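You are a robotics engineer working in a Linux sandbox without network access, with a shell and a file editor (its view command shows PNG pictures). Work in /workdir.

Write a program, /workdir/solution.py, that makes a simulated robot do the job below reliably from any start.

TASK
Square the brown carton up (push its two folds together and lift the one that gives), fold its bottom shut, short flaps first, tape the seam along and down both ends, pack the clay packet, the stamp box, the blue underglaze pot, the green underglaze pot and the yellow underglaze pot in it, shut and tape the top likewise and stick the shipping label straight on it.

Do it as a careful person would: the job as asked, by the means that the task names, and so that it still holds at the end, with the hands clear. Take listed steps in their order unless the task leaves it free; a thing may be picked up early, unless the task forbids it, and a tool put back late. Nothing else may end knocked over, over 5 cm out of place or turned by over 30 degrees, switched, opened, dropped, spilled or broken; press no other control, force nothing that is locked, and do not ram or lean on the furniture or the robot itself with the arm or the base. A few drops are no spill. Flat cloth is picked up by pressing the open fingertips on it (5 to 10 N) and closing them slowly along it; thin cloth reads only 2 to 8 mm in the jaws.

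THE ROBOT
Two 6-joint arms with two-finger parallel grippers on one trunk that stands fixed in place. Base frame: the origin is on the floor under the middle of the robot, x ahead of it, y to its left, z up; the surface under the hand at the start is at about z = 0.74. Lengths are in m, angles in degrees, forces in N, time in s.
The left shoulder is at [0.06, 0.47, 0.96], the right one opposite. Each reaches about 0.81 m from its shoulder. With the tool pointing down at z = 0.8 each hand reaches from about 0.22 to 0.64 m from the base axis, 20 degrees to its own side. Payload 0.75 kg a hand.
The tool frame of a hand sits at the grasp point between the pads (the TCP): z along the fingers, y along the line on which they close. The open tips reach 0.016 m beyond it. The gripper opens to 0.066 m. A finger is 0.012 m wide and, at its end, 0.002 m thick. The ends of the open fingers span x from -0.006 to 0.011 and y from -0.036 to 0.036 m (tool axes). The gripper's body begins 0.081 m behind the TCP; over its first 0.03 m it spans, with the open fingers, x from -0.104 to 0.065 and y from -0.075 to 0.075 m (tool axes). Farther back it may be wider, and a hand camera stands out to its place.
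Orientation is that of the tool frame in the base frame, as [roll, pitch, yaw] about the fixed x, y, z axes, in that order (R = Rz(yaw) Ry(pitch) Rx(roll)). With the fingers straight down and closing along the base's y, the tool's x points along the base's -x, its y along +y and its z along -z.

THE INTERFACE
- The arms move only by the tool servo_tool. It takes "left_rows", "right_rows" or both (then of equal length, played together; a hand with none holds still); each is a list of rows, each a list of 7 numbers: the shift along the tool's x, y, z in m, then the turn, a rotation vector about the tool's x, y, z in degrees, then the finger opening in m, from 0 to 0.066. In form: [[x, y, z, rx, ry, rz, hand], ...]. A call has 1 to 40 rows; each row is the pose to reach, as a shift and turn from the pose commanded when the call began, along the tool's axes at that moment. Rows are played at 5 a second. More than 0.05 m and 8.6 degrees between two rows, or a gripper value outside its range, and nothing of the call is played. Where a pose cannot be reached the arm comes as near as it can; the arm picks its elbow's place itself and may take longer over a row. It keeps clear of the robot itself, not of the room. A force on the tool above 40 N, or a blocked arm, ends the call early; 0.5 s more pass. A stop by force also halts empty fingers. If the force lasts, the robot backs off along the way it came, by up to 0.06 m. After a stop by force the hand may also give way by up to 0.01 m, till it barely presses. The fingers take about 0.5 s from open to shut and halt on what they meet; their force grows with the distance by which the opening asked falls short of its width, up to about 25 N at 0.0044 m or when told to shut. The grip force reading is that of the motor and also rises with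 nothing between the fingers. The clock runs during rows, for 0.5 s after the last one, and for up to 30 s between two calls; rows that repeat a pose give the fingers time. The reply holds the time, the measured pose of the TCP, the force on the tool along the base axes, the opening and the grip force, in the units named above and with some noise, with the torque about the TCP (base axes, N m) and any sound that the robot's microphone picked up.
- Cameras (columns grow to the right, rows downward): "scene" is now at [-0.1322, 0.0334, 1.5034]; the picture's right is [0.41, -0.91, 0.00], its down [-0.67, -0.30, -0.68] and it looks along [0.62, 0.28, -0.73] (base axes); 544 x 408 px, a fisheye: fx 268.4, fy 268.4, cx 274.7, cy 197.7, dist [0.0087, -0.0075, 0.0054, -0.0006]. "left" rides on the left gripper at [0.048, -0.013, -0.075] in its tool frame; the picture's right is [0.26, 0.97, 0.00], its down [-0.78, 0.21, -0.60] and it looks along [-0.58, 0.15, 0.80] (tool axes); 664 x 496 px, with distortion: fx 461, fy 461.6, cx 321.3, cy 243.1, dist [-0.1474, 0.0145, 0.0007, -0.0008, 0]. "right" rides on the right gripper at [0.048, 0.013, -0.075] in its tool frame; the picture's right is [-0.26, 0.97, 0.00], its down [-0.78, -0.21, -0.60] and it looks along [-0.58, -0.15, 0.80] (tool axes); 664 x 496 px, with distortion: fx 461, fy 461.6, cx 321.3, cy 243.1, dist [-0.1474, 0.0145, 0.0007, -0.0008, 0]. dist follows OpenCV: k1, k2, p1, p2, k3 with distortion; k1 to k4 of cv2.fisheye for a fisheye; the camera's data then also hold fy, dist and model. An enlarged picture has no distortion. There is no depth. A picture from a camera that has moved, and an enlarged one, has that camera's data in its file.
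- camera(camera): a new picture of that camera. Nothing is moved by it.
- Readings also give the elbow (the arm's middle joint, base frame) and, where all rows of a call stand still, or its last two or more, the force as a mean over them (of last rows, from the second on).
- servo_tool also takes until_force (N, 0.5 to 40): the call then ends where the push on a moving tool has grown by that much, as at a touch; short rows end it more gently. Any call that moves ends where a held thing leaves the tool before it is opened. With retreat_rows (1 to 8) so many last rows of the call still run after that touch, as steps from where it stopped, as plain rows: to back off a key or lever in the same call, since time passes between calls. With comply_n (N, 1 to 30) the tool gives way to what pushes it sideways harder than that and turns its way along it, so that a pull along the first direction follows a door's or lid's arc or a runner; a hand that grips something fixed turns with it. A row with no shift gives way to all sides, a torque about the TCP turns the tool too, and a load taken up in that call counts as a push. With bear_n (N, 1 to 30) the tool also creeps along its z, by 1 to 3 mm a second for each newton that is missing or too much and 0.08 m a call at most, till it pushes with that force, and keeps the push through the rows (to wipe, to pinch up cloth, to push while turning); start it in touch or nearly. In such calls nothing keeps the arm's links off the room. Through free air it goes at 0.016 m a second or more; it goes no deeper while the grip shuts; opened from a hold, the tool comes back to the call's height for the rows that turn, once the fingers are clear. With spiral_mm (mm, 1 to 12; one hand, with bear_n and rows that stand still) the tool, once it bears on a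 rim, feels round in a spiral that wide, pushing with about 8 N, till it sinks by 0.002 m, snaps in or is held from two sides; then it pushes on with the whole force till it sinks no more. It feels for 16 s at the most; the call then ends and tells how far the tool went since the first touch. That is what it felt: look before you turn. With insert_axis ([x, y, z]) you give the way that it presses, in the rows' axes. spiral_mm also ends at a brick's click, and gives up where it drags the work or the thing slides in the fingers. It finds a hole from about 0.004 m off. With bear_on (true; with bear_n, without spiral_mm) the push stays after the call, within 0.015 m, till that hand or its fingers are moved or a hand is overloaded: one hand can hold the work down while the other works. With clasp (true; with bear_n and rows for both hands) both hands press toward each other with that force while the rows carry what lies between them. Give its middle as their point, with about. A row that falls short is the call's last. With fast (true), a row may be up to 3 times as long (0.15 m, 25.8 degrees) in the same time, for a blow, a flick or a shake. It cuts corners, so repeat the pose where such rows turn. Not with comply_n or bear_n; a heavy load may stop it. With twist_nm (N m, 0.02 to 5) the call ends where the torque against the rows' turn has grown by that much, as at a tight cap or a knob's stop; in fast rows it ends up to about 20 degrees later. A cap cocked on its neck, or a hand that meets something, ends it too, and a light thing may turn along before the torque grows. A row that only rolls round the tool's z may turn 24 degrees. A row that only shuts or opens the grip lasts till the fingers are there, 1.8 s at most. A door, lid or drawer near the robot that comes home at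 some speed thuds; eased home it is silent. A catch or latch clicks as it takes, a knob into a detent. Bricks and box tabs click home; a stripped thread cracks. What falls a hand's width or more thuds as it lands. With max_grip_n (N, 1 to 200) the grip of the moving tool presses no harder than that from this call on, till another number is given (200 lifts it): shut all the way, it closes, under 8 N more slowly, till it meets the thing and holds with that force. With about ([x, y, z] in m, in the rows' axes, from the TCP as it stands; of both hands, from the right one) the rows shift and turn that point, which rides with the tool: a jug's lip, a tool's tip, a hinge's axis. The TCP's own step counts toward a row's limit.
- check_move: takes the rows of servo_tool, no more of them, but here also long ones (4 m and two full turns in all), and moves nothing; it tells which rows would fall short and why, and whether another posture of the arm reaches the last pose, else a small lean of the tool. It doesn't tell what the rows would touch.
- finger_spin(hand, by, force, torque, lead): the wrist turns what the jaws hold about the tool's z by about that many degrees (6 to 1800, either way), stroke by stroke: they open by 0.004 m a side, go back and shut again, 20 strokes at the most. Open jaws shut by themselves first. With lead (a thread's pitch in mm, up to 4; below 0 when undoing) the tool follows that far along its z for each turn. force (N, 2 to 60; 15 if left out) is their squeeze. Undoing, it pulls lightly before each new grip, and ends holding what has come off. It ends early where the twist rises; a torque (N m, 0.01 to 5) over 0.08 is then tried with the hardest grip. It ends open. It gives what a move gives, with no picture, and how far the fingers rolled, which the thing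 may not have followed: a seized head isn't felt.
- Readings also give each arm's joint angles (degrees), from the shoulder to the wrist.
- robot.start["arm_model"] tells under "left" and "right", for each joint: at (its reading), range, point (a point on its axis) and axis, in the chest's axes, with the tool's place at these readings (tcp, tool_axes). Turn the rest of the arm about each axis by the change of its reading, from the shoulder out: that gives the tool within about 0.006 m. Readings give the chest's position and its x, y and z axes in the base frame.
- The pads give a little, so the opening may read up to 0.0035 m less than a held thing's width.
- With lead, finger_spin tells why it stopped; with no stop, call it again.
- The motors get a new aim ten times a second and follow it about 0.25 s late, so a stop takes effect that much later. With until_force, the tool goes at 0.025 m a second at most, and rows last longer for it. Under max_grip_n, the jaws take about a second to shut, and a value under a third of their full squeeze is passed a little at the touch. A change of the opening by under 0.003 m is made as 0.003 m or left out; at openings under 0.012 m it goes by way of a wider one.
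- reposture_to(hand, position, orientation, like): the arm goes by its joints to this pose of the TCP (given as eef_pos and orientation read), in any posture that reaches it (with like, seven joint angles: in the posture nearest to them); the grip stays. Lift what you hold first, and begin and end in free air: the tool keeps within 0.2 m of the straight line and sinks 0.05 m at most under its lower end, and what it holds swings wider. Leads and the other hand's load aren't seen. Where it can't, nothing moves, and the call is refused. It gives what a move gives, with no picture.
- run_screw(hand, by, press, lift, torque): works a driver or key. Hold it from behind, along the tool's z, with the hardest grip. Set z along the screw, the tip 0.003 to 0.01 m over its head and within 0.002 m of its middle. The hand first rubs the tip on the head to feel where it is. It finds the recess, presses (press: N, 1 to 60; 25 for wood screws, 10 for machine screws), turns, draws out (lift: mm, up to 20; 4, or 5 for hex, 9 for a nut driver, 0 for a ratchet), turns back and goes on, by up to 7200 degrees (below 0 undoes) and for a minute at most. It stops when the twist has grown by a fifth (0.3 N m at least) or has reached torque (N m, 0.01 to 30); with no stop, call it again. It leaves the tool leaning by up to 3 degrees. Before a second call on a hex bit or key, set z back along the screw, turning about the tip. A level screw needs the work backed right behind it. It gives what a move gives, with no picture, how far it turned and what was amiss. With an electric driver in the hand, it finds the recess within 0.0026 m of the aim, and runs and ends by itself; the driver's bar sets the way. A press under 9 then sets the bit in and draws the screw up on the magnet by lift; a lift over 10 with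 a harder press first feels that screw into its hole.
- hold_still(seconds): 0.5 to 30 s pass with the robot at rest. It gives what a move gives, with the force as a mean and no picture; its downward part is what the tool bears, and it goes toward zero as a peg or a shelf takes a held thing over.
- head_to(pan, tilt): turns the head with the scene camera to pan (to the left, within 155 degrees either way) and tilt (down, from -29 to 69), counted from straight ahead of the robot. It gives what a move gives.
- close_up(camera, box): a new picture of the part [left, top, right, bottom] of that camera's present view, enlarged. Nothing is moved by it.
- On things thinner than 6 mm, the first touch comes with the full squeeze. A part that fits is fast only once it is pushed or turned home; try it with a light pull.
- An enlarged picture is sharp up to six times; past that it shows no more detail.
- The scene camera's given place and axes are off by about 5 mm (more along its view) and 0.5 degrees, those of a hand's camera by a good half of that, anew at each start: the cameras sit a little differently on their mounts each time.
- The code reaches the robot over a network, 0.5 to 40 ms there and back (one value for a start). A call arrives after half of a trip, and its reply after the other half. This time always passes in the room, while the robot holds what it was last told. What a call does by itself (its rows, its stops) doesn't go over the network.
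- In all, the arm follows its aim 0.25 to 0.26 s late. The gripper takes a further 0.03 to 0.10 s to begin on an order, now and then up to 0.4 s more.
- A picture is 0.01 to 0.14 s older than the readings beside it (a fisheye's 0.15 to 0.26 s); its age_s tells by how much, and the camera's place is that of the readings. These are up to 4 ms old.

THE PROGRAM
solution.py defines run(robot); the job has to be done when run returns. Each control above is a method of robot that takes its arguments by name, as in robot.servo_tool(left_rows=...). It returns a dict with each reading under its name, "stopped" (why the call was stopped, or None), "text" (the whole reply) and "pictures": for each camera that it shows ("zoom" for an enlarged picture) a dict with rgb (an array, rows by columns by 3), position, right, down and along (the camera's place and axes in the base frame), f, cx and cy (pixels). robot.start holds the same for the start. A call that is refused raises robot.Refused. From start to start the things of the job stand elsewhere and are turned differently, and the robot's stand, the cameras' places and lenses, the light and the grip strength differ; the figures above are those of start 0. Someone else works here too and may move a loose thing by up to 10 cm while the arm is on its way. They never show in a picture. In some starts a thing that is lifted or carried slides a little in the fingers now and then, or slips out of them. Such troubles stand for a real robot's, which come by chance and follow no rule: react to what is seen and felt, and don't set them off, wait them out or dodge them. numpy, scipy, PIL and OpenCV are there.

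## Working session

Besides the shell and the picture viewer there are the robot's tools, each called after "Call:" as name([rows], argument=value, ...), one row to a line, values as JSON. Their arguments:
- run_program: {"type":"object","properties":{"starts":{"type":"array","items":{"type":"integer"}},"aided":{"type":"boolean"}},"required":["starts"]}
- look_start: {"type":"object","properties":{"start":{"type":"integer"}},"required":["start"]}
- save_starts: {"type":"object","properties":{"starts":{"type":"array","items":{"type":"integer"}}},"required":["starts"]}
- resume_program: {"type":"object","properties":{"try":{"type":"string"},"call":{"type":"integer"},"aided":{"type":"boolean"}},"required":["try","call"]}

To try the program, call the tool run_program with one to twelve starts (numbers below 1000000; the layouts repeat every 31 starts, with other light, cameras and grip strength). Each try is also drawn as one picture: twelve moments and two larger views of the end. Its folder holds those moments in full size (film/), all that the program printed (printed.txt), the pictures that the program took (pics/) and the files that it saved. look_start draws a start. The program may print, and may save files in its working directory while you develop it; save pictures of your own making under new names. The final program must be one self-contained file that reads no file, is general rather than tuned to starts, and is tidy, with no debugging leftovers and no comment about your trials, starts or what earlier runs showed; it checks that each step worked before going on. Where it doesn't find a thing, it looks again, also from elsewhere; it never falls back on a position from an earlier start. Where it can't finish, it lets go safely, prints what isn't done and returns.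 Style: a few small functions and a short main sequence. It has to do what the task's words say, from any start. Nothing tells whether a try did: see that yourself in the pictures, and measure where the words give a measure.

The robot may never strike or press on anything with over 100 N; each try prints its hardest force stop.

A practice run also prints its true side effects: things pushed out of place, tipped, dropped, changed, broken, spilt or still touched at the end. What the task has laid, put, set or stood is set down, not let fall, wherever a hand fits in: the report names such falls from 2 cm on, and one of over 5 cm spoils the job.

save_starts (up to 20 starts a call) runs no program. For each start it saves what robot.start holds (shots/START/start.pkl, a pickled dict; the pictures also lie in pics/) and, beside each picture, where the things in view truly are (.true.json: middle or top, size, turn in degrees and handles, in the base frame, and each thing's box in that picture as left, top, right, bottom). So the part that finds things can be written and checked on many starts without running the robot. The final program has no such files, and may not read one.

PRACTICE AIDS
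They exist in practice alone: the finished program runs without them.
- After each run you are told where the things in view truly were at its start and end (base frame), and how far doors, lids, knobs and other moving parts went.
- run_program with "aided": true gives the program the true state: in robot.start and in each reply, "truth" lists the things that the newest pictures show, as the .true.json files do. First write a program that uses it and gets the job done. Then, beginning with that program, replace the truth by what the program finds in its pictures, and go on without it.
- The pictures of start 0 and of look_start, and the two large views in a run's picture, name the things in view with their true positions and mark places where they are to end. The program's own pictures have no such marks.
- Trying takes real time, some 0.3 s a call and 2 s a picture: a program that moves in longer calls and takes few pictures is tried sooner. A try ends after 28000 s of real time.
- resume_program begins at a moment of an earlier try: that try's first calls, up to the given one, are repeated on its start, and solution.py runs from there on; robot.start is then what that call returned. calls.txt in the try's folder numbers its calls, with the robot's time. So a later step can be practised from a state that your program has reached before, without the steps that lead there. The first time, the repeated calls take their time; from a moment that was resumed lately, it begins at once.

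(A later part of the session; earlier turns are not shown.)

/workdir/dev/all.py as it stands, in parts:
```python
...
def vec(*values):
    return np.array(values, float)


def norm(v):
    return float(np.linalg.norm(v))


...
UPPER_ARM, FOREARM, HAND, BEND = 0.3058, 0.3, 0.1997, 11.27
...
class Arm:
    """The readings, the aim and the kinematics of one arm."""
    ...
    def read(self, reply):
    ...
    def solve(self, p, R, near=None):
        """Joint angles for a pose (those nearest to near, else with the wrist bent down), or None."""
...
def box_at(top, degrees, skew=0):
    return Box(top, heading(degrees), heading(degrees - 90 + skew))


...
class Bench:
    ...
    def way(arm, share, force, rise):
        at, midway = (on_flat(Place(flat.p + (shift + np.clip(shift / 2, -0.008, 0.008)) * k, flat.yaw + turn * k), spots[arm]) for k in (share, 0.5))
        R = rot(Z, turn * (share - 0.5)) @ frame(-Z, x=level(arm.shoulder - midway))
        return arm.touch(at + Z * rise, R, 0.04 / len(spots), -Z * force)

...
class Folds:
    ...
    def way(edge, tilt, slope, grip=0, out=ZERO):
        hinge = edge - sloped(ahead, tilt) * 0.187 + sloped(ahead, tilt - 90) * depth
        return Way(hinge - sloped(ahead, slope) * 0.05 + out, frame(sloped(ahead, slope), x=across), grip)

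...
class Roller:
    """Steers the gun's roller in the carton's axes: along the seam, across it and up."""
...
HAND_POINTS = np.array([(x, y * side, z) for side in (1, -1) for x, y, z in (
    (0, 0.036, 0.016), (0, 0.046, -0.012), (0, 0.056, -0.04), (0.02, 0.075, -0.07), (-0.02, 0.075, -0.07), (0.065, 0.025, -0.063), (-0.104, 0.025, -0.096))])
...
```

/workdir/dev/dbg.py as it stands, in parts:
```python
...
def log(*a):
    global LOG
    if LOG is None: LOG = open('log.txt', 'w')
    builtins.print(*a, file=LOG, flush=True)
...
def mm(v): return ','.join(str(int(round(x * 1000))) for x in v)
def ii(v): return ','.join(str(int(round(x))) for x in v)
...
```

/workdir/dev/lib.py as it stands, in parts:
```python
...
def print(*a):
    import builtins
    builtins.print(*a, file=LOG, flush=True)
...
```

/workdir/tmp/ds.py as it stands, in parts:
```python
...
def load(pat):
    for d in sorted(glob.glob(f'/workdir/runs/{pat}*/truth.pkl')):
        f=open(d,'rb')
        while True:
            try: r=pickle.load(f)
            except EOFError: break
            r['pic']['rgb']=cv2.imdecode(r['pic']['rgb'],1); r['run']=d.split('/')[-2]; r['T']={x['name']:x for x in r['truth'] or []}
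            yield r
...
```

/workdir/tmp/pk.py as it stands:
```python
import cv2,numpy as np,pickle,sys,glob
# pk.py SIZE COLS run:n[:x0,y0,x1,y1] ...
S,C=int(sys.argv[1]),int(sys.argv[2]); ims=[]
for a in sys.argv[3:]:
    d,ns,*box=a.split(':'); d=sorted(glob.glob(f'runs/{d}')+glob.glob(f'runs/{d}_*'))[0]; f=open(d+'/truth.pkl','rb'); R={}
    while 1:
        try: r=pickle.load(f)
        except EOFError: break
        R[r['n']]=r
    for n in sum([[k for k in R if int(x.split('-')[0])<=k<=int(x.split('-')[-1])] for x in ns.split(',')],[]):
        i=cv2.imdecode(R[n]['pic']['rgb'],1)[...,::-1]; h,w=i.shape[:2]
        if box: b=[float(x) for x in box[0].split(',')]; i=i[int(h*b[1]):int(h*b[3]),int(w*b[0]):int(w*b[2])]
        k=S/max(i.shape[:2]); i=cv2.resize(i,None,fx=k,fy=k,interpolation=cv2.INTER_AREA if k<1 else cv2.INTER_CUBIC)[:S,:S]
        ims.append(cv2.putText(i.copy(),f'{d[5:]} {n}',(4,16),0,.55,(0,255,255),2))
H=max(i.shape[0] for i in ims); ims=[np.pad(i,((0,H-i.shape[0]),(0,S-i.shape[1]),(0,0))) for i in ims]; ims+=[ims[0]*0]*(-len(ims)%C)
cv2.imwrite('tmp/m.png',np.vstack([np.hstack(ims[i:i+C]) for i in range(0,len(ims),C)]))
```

Call:
resume_program(try="122_start16", call=242, aided=true)

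```text
start 16: the program ran to its end; ended at 538 s after 67 calls; force stops 0; side effects: none; picture: runs/124_start16/film.png
truly, at the start (base frame, m): brown carton middle [0.425, -0.203, 0.742], turned -90.0 degrees; clay packet middle [0.43, 0.107, 0.759], turned -86.0 degrees; brown carton inside top [0.375, -0.203, 0.818], turned -90.0 degrees; stamp box middle [0.405, 0.03, 0.756], turned -80.0 degrees; blue underglaze pot middle [0.304, 0.032, 0.763], turned -177.0 degrees; green underglaze pot middle [0.509, 0.168, 0.763], turned -177.0 degrees; yellow underglaze pot middle [0.377, 0.204, 0.763], turned -97.0 degrees; shipping label middle [0.585, 0.042, 0.815], turned -90.0 degrees; brown carton left bottom flap middle [0.335, -0.168, 0.748], turned to 0.0 degrees (shut 90.0, open 0.0); brown carton left wall middle [0.425, -0.168, 0.748], turned to 2.0 degrees (shut 90.0, open 0.0); brown carton front bottom flap middle [0.331, -0.203, 0.742], turned to 0.0 degrees (shut 90.0, open 0.0); brown carton left top flap middle [0.515, -0.168, 0.748], turned to 0.0 degrees (shut 90.0, open 0.0); brown carton back bottom flap middle [0.331, -0.353, 0.751], turned to 0.0 degrees (shut 90.0, open 0.0); brown carton back wall middle [0.425, -0.353, 0.751], turned to 178.0 degrees (shut 90.0, open 0.0); brown carton front top flap middle [0.519, -0.203, 0.742], turned to 0.0 degrees (shut 90.0, open 0.0); label feeder middle [0.611, 0.042, 0.777], turned -90.0 degrees
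truly, at the end (base frame, m): brown carton middle [0.337, -0.195, 0.871], turned -28.0 degrees; clay packet middle [0.271, 0.36, 0.759], turned -89.0 degrees; brown carton inside top [0.373, -0.127, 0.921], turned -28.0 degrees; stamp box middle [0.269, 0.634, 0.756], turned -89.0 degrees; blue underglaze pot middle [0.271, 0.451, 0.763], turned -176.0 degrees; green underglaze pot middle [0.353, 0.358, 0.763], turned -176.0 degrees; yellow underglaze pot middle [0.275, 0.542, 0.763], turned -93.0 degrees; shipping label middle [0.585, 0.042, 0.815], turned -90.0 degrees; brown carton right bottom flap middle [0.442, -0.162, 0.918], turned to 97.5 degrees (shut 90.0, open 0.0); brown carton right wall middle [0.475, -0.181, 0.871], turned to 87.4 degrees (shut 90.0, open 0.0); brown carton left bottom flap middle [0.31, -0.096, 0.922], turned to 92.3 degrees (shut 90.0, open 0.0); brown carton front bottom flap middle [0.355, -0.161, 0.927], turned to 90.3 degrees (shut 90.0, open 0.0); brown carton left wall middle [0.277, -0.076, 0.871], turned to 87.4 degrees (shut 90.0, open 0.0); brown carton back bottom flap middle [0.397, -0.096, 0.927], turned to 90.4 degrees (shut 90.0, open 0.0); brown carton back wall middle [0.415, -0.062, 0.871], turned to 92.6 degrees (shut 90.0, open 0.0); brown carton right top flap middle [0.475, -0.181, 0.782], turned to 0.0 degrees (shut 90.0, open 0.0)
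truly, parts that move: brown carton left bottom flap turns from 90 (shut) to 0 (open) degrees: 0 at the start, -1.3 to 153.2 on the way, 92.3 at the end; brown carton left wall turns from 90 (shut) to 0 (open) degrees: 2 at the start, 2 to 135 on the way, 87.4 at the end; brown carton front bottom flap turns from 90 (shut) to 0 (open) degrees: 0 at the start, -34.1 to 90.4 on the way, 90.3 at the end; brown carton left top flap turns from 90 (shut) to 0 (open) degrees: 0 at the start, 0 to 0 on the way, -0 at the end; brown carton back bottom flap turns from 90 (shut) to 0 (open) degrees: 0 at the start, -33.8 to 90.5 on the way, 90.4 at the end; brown carton back wall turns from 90 (shut) to 0 (open) degrees: 178 at the start, 45 to 178 on the way, 92.6 at the end; brown carton front top flap turns from 90 (shut) to 0 (open) degrees: 0 at the start, 0 to 7.7 on the way, 1 at the end; brown carton back top flap turns from 90 (shut) to 0 (open) degrees: 0 at the start, 0 to 2.7 on the way, 1.8 at the end
```

```bash
cd /workdir && head -22 runs/123_start12/log.txt | cut -c1-170 | sed 's/bb=90 //; s/ lb=90//; s/ lw=87//'; head -12 runs/124_start16/log.txt | cut -c1-200; python3 tmp/pk.py 420 4 123_start12:274-281 124_start16:245-260
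```

```text
274 L p520,153,986 e0,3,-5 r1,0,0 f-9,4,-2 w60 q28,34,58,21,78,-62 | R p345,122,981 e1,0,-8 r-1,0,0 f-4,-9,-1 w50 q64,43,45,2,59,-30 |
    l:113,2,-53 r:-112,-9,-53 L56,92,120 e0,3,-5 R47,-80,117 e1,0,-8 bt=-11 ft=-8 lt=-1 rt=-1
276 L p528,149,923 e-1,-2,1 r0,0,0 f1,-1,2 w60 q27,37,65,22,67,-67 | R p353,127,890 e1,3,9 r1,0,0 f-5,-9,8 w50 q63,51,46,2,54,-30 |
    l:113,2,-53 L51,100,57 e-1,-2,1 R51,-73,25 e1,3,9 bt=-10 ft=-8 lt=-1 rt=-1
278 L p537,153,916 e0,1,-3 r0,0,0 f-8,3,-1 w48 q26,39,62,22,68,-67 | R p354,126,889 e2,3,8 r1,-1,0 f-3,-7,6 w4 q63,52,44,2,56,-31 |
    l:98,30,-51 L55,109,50 e0,1,-3 R51,-72,24 e2,3,8 bt=-8 ft=-8 lt=-1 rt=-1
280 L p561,156,902 e1,2,-6 r0,1,0 f-14,4,3 w49 q25,45,53,22,72,-67 | R p357,127,889 e5,3,8 r1,-1,0 f6,-1,13 w4 q63,52,44,2,56,-30 |
    l:98,31,-53 L56,133,37 e1,2,-6 R51,-68,24 e5,3,8 bt=-11 ft=-17 lt=-1 rt=-1
7,0 -5,9 l:98,31,-53 L56,133,37 e1,2,-6 R51,-68,24 e5,3,8 bt=-11 ft=-17 lt=-1 rt=-1
283 L p561,156,902 e1,2,-6 r0,1,0 f-14,3,1 w49 q25,45,53,22,72,-67 | R p357,127,889 e5,4,8 r1,-1,0 f1,-8,15 w4 q63,52,43,2,56,-30 |
    l:98,31,-53 L57,133,36 e1,2,-6 R51,-68,24 e5,4,8 bt=-11 ft=-18 lt=-1 rt=-1
6,2 -5,9 l:98,31,-53 L57,133,36 e1,2,-6 R51,-68,24 e5,4,8 bt=-11 ft=-18 lt=-1 rt=-1
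286 L p562,156,902 e2,2,-6 r0,1,0 f-3,-1,4 w49 q25,45,53,22,72,-67 | R p357,127,889 e5,3,8 r1,-1,0 f2,-1,15 w4 q63,52,43,2,56,-30 |
    l:98,31,-53 L56,134,36 e2,2,-6 R51,-68,24 e5,3,8 bt=-11 ft=-18 lt=-1 rt=-1
5,4 -5,10 l:98,31,-53 L56,134,36 e2,2,-6 R51,-68,24 e5,3,8 bt=-11 ft=-18 lt=-1 rt=-1
289 L p562,156,902 e2,2,-6 r0,1,0 f-1,-1,4 w49 q25,45,53,22,72,-67 | R p357,127,889 e5,3,8 r1,-1,0 f3,-3,13 w4 q63,52,43,2,56,-30 |
    l:98,32,-53 L56,134,36 e2,2,-6 R50,-68,24 e5,3,8 bt=-11 ft=-18 lt=-1 rt=-1
4,6 -5,10 l:98,32,-53 L56,134,36 e2,2,-6 R50,-68,24 e5,3,8 bt=-11 ft=-18 lt=-1 rt=-1
292 L p569,155,899 e-3,0,2 r0,1,0 f-16,7,8 w49 q25,47,50,23,73,-68 | R p359,127,890 e7,3,8 r1,-1,0 f0,-4,13 w4 q63,53,43,2,57,-30 |
    l:98,32,-53 L55,141,33 e-3,0,2 R50,-67,25 e7,3,8 bt=-12 ft=-26 lt=-1 rt=-1
3,8 3,10 l:98,32,-53 L55,141,33 e-3,0,2 R50,-67,25 e7,3,8 bt=-12 ft=-26 lt=-1 rt=-1
295 L p569,155,899 e-2,0,2 r0,1,0 f-15,6,8 w49 q25,48,50,23,73,-68 | R p359,126,890 e7,3,8 r1,-1,0 f6,8,14 w4 q63,53,43,2,56,-30 |
   score 0.105 96,94,90,94
243 box 387,-109,927 142 skew -3 96,94,90,94 fb=90 rb=98
244 L p322,78,939 e0,1,-5 r1,0,0 f1,-1,2 w66 q45,18,135,148,60,26 | R p455,-302,936 e2,-5,-6 r-1,1,0 f-6,1,1 w66 q-3,38,94,72,100,58 |
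    l:113,-8,-56 r:-110,7,-56 L154,90,10 e0,1,-5 R-158,-92,7 e2,-5,-6 bb=90 fb=90 lb=92 lt=0 lw=87 rb=98
248 L p328,59,863 e1,0,-1 r0,0,0 f-2,2,2 w66 q47,35,129,153,69,19 | R p448,-279,862 e1,-1,0 r0,0,0 f-6,0,2 w66 q0,48,94,73,96,49 |
    l:113,-8,-56 r:-110,7,-56 L136,80,-65 e1,0,-1 R-139,-79,-67 e1,-1,0 ft=1 lb=92 lt=0 lw=87 rb=98 rt=0
252 L p323,-4,865 e-21,-10,1 r0,0,-3 f-13,17,5 w66 q53,38,118,154,62,22 | R p449,-243,857 e18,-19,-4 r0,0,-4 f14,-13,-6 w66 q4,47,97,79,90,47 |
    l:104,-38,-55 r:-116,15,-56 L103,28,-64 e-21,-10,1 R-118,-51,-72 e18,-19,-4 ft=1 lb=92 lt=0 lw=87 rb=98 rt=0
   clasp 0.026 L p323,-4,865 e-21,-10,1 r0,0,-3 f-13,17,5 w66 q53,38,118,154,62,22 | R p449,-243,857 e18,-19,-4 r0,0,-4 f14,-13,-6 w66 q4,47,97,79,90,47 |
   T bw=93 ft=1 lb=92 lt=0 lw=87 rb=98 rt=0 rw=87 ('346,-189,872', -27.0, 90) ('382,-121,921', -27.0, None)
256 L p322,77,988 e0,2,-3 r-1,1,0 f0,0,-3 w66 q47,1,124,97,22,82 | R p452,-297,984 e0,-2,-4 r0,0,0 f-1,0,-3 w66 q1,23,92,56,90,72 |
    l:113,-20,-56 r:-111,5,-56 L154,91,53 e0,2,-3 R-155,-91,49 e0,-2,-4 bb=90 fb=90 lb=92 lw=87 rb=98 rt=0
```

View /workdir/tmp/m.png

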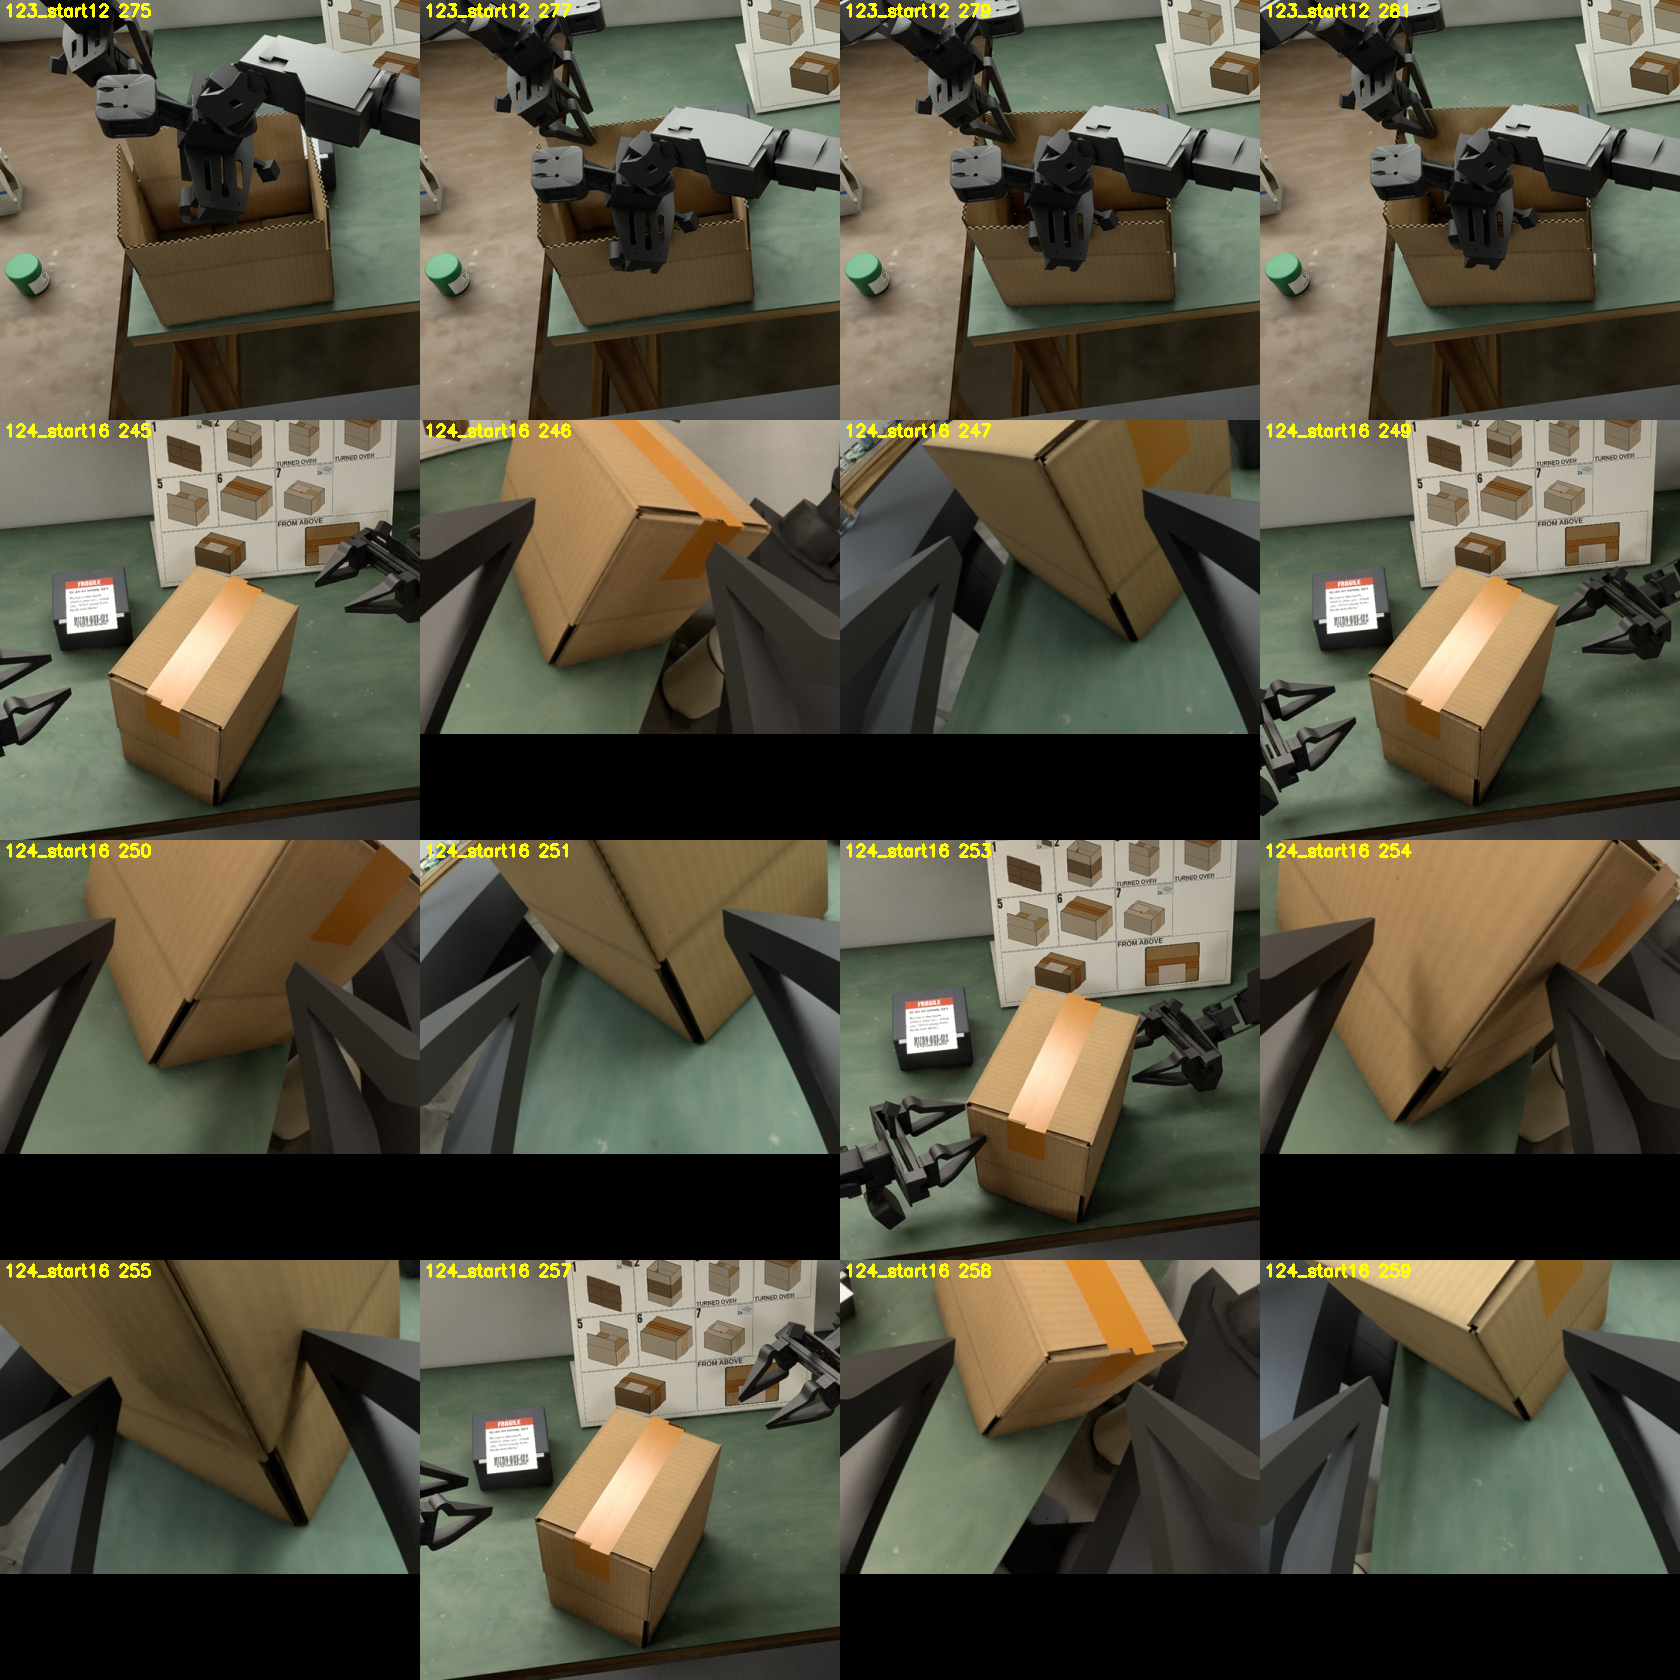

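```bash
cd /workdir && cat > tmp/lag.py <<'E'
import sys,glob,pickle,re,numpy as np
for d in sorted(sum([glob.glob(f'runs/{r}*') for r in sys.argv[1:]],[])):
    f=open(d+'/state.pkl','rb'); S={}
    while 1:
        try: s=pickle.load(f); S[s['n']]=s
        except EOFError: break
    L=open(d+'/log.txt').read().split('\n')
    ns=[n for n,s in S.items() if s['bench'] and s['bench'].get('box') and abs(np.array(s['right']['goal'][3])@s['bench']['box'][1]+6)<.01 and abs(S[n-1]['right']['goal'][3]).max()<.01]
    rows=[[l for l in L[i-4:i+4] if re.match(r'(127,-14|126,-18|126,-50)',l)] for i,l in enumerate(L) if l.startswith('126,-18')]
    for n,r in zip(ns,rows):
        o=[]
        for k in (n-1,n,n+1):
            a=S[k]['right']; g=a['goal']; b=S[k]['bench']['box']; A=np.column_stack([b[1],b[2],[0,0,1]])
            o.append(','.join(str(int(round(x*1000))) for x in (a['p']-g[0]+(a['R']-g[1])@a['lever'])@A))
        print(d[5:],n,' | '.join(f"{x} T{re.search('true (.*) be',l)[1]} tw{l.split(' pv ')[1].split()[1]}" for x,l in zip(o,r)))
E
python3 tmp/lag.py 122 118 119 120
```

```text
120_start21 616 -2,3,-2 T128,14,-14 tw-2 | -6,3,-6 T127,2,-28 tw3 | -8,2,1 T125,-4,-57 tw4
122_start0 218 6,1,-3 T127,-2,-19 tw0 | -7,3,-6 T127,-19,-44 tw9 | -9,2,1 T127,-19,-73 tw10
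122_start0 464 -1,0,-3 T136,11,-13 tw0 | -9,-1,-6 T126,10,-19 tw1 | -11,0,2 T125,5,-46 tw3
122_start1 233 0,1,-3 T129,-8,-27 tw1 | -11,3,-6 T127,-19,-47 tw9 | -13,3,2 T128,-22,-74 tw10
122_start1 304 -1,0,-2 T128,-10,-27 tw2 | -12,2,-5 T127,-21,-49 tw10 | -13,3,3 T129,-24,-76 tw11
122_start10 219 1,3,-1 T136,-4,-21 tw2 | -6,4,-4 T126,-5,-24 tw4 | -7,5,5 T125,-5,-48 tw4
122_start10 462 3,4,0 T138,5,-16 tw2 | -8,4,-3 T125,3,-21 tw4 | -9,4,6 T125,3,-45 tw4
122_start12 228 4,-2,-4 T133,-5,-18 tw1 | -6,-2,-7 T125,-14,-27 tw4 | -6,-1,0 T125,-13,-53 tw5
122_start16 223 -2,2,-4 T134,-2,-19 tw-2 | -9,3,-6 T124,-1,-22 tw-1 | -11,3,2 T124,-2,-50 tw0
122_start3 218 7,-1,-6 T127,0,-25 tw3 | 0,0,-7 T123,-3,-38 tw9 | -1,2,1 T124,-2,-66 tw10
122_start3 471 -1,2,-1 T129,5,-25 tw4 | -4,1,-6 T127,3,-37 tw8 | -5,2,2 T127,2,-63 tw8
122_start3 542 -5,1,-3 T130,7,-27 tw3 | -7,1,-7 T128,7,-37 tw7 | -9,2,3 T127,4,-62 tw8
122_start3 613 -3,5,0 T131,7,-24 tw3 | -8,4,-6 T127,7,-36 tw6 | -9,6,2 T127,7,-62 tw7
122_start3 684 -3,4,0 T130,5,-23 tw3 | -8,2,-3 T127,4,-34 tw7 | -10,3,4 T128,4,-62 tw8
122_start4 212 2,3,0 T137,-3,-17 tw1 | -6,5,-3 T126,-5,-23 tw3 | -10,5,6 T126,-9,-49 tw4
122_start4 457 -5,4,1 T136,10,-13 tw2 | -13,3,1 T125,10,-13 tw2 | -15,3,7 T124,7,-42 tw3
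122_start7 204 1,0,-5 T126,0,-17 tw0 | -2,0,-6 T125,-2,-26 tw4 | -3,0,1 T124,0,-50 tw4
122_start7 447 -1,0,-4 T130,6,-11 tw0 | -9,-2,-7 T124,-6,-22 tw4 | -11,-1,1 T125,-11,-49 tw5
```

```bash
cd /workdir && cat dev/p?_*.py dev/dbg.py > dev/all.py && cat > tmp/ik.py <<'E'
import sys; sys.path.insert(0,'dev')
from all import *
class B: pass
b=B(); b.right=Arm('right',dict(right_eef_pos=[.3,-.3,1],right_orientation=[180,0,180],right_contact_force=[0,0,0],right_width=.02,**{'right_joint angles':[0]*7}))
for x,y in ((.39,-.09),(.43,-.09),(.38,-.08)):
  for z in (.927,.851):
    for az in (132,138,144):
      r=Roller(b,box_at(vec(x,y,z+.0035),az)); r.aside=.009; o=[]; q=None
      for p in (45,30,23,18,14,10):
        w=r.way(.126,-.05,p,-6); q2=b.right.solve(w.p,w.R,q); q=q2 if q2 is not None else q
        o.append(f"{p}:{ii(q2) if q2 is not None else None} d{norm(w.p-w.R@Z*HAND-b.right.shoulder):.2f}")
      print(x,z,az,' '.join(o[1:]), mm(w.p), mm(w.p-w.R@Z*HAND))
E
python3 tmp/ik.py
```

```text
0.39 0.927 132 30:96,37,74,-79,77,45 d0.52 23:97,43,69,-81,80,41 d0.53 18:98,47,66,-83,82,38 d0.54 14:98,50,64,-85,84,35 d0.54 10:99,53,62,-86,85,33 d0.55 172,111,949 -23,72,966
0.39 0.927 138 30:97,30,87,-82,72,50 d0.48 23:99,35,83,-84,76,47 d0.49 18:100,39,81,-86,78,45 d0.50 14:101,42,79,-88,80,43 d0.50 10:101,45,77,-89,82,41 d0.51 153,88,949 -37,28,966
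0.39 0.927 144 30:99,23,98,-86,68,54 d0.44 23:101,29,95,-88,72,52 d0.45 18:102,32,94,-90,75,51 d0.46 14:103,36,92,-91,77,49 d0.46 10:103,39,91,-92,79,48 d0.47 135,62,949 -47,-17,966
0.39 0.851 132 30:96,44,77,-81,75,55 d0.51 23:97,50,71,-83,79,50 d0.53 18:98,55,67,-84,81,46 d0.54 14:98,58,63,-86,83,43 d0.54 10:99,62,60,-87,85,40 d0.55 172,111,873 -23,72,890
0.39 0.851 138 30:97,38,89,-85,71,61 d0.47 23:99,43,85,-87,75,57 d0.49 18:100,48,81,-88,78,54 d0.50 14:101,51,78,-89,80,51 d0.50 10:101,55,76,-90,82,49 d0.51 153,88,873 -37,28,890
0.39 0.851 144 30:99,32,101,-90,67,67 d0.43 23:101,38,97,-91,72,63 d0.44 18:102,42,94,-92,75,61 d0.45 14:103,45,92,-93,77,59 d0.46 10:103,49,89,-94,79,56 d0.47 135,62,873 -47,-17,890
0.43 0.927 132 30:91,37,75,-80,72,44 d0.52 23:93,42,71,-83,76,41 d0.53 18:93,46,68,-85,78,38 d0.53 14:94,49,66,-87,80,36 d0.54 10:94,52,64,-88,82,34 d0.54 212,111,949 17,72,966
0.43 0.927 138 30:93,29,88,-84,68,50 d0.48 23:94,34,85,-87,72,47 d0.49 18:95,38,83,-89,74,45 d0.49 14:96,41,81,-90,76,44 d0.50 10:97,44,80,-92,78,42 d0.50 193,88,949 3,28,966
0.43 0.927 144 30:94,22,99,-88,63,55 d0.44 23:96,28,97,-91,68,53 d0.44 18:97,31,95,-93,71,52 d0.45 14:98,34,94,-94,73,50 d0.45 10:98,37,93,-96,75,49 d0.46 175,62,949 -7,-17,966
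0.43 0.851 132 30:91,44,78,-84,71,55 d0.51 23:93,50,72,-85,75,50 d0.52 18:93,54,68,-87,78,47 d0.53 14:94,58,65,-88,80,44 d0.54 10:94,61,62,-89,81,41 d0.55 212,111,873 17,72,890
0.43 0.851 138 30:93,37,90,-89,67,61 d0.47 23:94,43,86,-90,71,57 d0.48 18:95,47,83,-91,74,55 d0.49 14:96,50,80,-92,76,52 d0.50 10:97,54,78,-93,79,50 d0.51 193,88,873 3,28,890
0.43 0.851 144 30:94,31,102,-94,63,67 d0.43 23:96,37,98,-95,68,64 d0.44 18:97,41,96,-96,72,62 d0.45 14:98,44,94,-97,74,60 d0.46 10:98,48,92,-98,76,58 d0.46 175,62,873 -7,-17,890
0.38 0.927 132 30:97,39,70,-78,78,43 d0.53 23:98,45,65,-81,81,39 d0.54 18:99,49,61,-83,83,35 d0.55 14:99,53,59,-84,85,33 d0.55 10:100,56,56,-86,86,30 d0.56 162,121,949 -33,82,966
0.38 0.927 138 30:99,32,83,-81,73,48 d0.49 23:100,37,79,-83,77,45 d0.50 18:101,41,77,-85,79,43 d0.51 14:101,44,75,-87,81,41 d0.51 10:102,47,73,-88,83,39 d0.52 143,98,949 -47,38,966
0.38 0.927 144 30:100,25,95,-85,69,53 d0.45 23:102,30,92,-87,73,51 d0.46 18:103,34,90,-89,76,49 d0.47 14:104,37,89,-90,78,47 d0.47 10:104,40,87,-92,80,46 d0.48 125,72,949 -57,-7,966
0.38 0.851 132 30:97,46,73,-80,76,53 d0.52 23:98,52,66,-82,80,48 d0.54 18:99,57,62,-84,82,44 d0.55 14:99,61,58,-85,84,40 d0.56 10:100,65,54,-86,86,37 d0.56 162,121,873 -33,82,890
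0.38 0.851 138 30:99,39,86,-84,72,59 d0.48 23:100,45,81,-86,76,55 d0.50 18:101,50,77,-87,79,52 d0.51 14:101,53,74,-88,81,49 d0.52 10:102,57,72,-89,83,46 d0.52 143,98,873 -47,38,890
0.38 0.851 144 30:100,33,98,-89,68,65 d0.44 23:102,39,93,-90,73,61 d0.46 18:103,43,90,-91,76,59 d0.47 14:104,47,88,-92,78,57 d0.47 10:104,50,86,-93,80,54 d0.48 125,72,873 -57,-7,890
```

```bash
cd /workdir && cat >> tmp/ik.py <<'E'
print()
r=Roller(b,box_at(vec(.39,-.09,.8545),138))
for up,p in ((-.05,23),(-.014,14),(-.014,16),(-.018,15),(-.018,17),(-.046,22),(-.044,21)):
    w=r.way(.126,up,p,-6); P=w.p+HAND_POINTS@w.R.T; print(up,p,mm(w.p),mm(P[P[:,2].argmin()]))
E
python3 tmp/ik.py | tail -7; python3 - <<'E'
import json,glob,numpy as np
o=[]
for i in range(31):
    T=json.load(open(glob.glob(f'/workdir/shots/{i}/pics/*scene*.true.json')[0])); T=T if isinstance(T,list) else T.get('things',T)
    d={t['name']:t for t in T}; g=d.get('red tape gun')
    if g: o.append((i,g['centre'][:2],g['yaw']))
print(o)
E
grep -h "^   gun [0-9]" runs/122*/log.txt runs/112*/log.txt | awk '{print $2,$3}' | cut -d, -f1,2,3 | sort -t, -k2,2n | tr '\n' ';'
```

```text
-0.05 23 162,67,911 81,46,850
-0.014 14 151,77,921 76,49,853
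-0.014 16 153,75,927 77,49,860
-0.018 15 152,76,920 77,49,853
-0.018 17 154,74,926 77,49,860
-0.046 22 161,68,913 80,46,850
-0.044 21 159,69,912 79,47,848
[]
440,-666,769 -10;447,-662,769 -9;449,-657,769 -8;451,-652,769 -7;456,-650,769 -6;461,-647,769 -6;468,-643,769 -4;618,-620,769 -2;619,-620,769 -2;437,-618,769 10;423,-612,769 27;429,-605,769 27;435,-600,769 27;451,-593,769 26;459,-586,769 26;499,-545,769 9;572,-545,769 11;490,-544,769 10;576,-541,769 11;496,-540,769 7;498,-540,769 7;494,-539,769 7;486,-518,769 10;490,-516,769 10;417,-513,769 -22;410,-510,769 -12;407,-505,769 -4;410,-498,769 6;415,-485,769 -7;419,-484,769 -16;466,-468,769 15;467,-462,769 15;449,-440,769 1;458,-437,769 -11;
```

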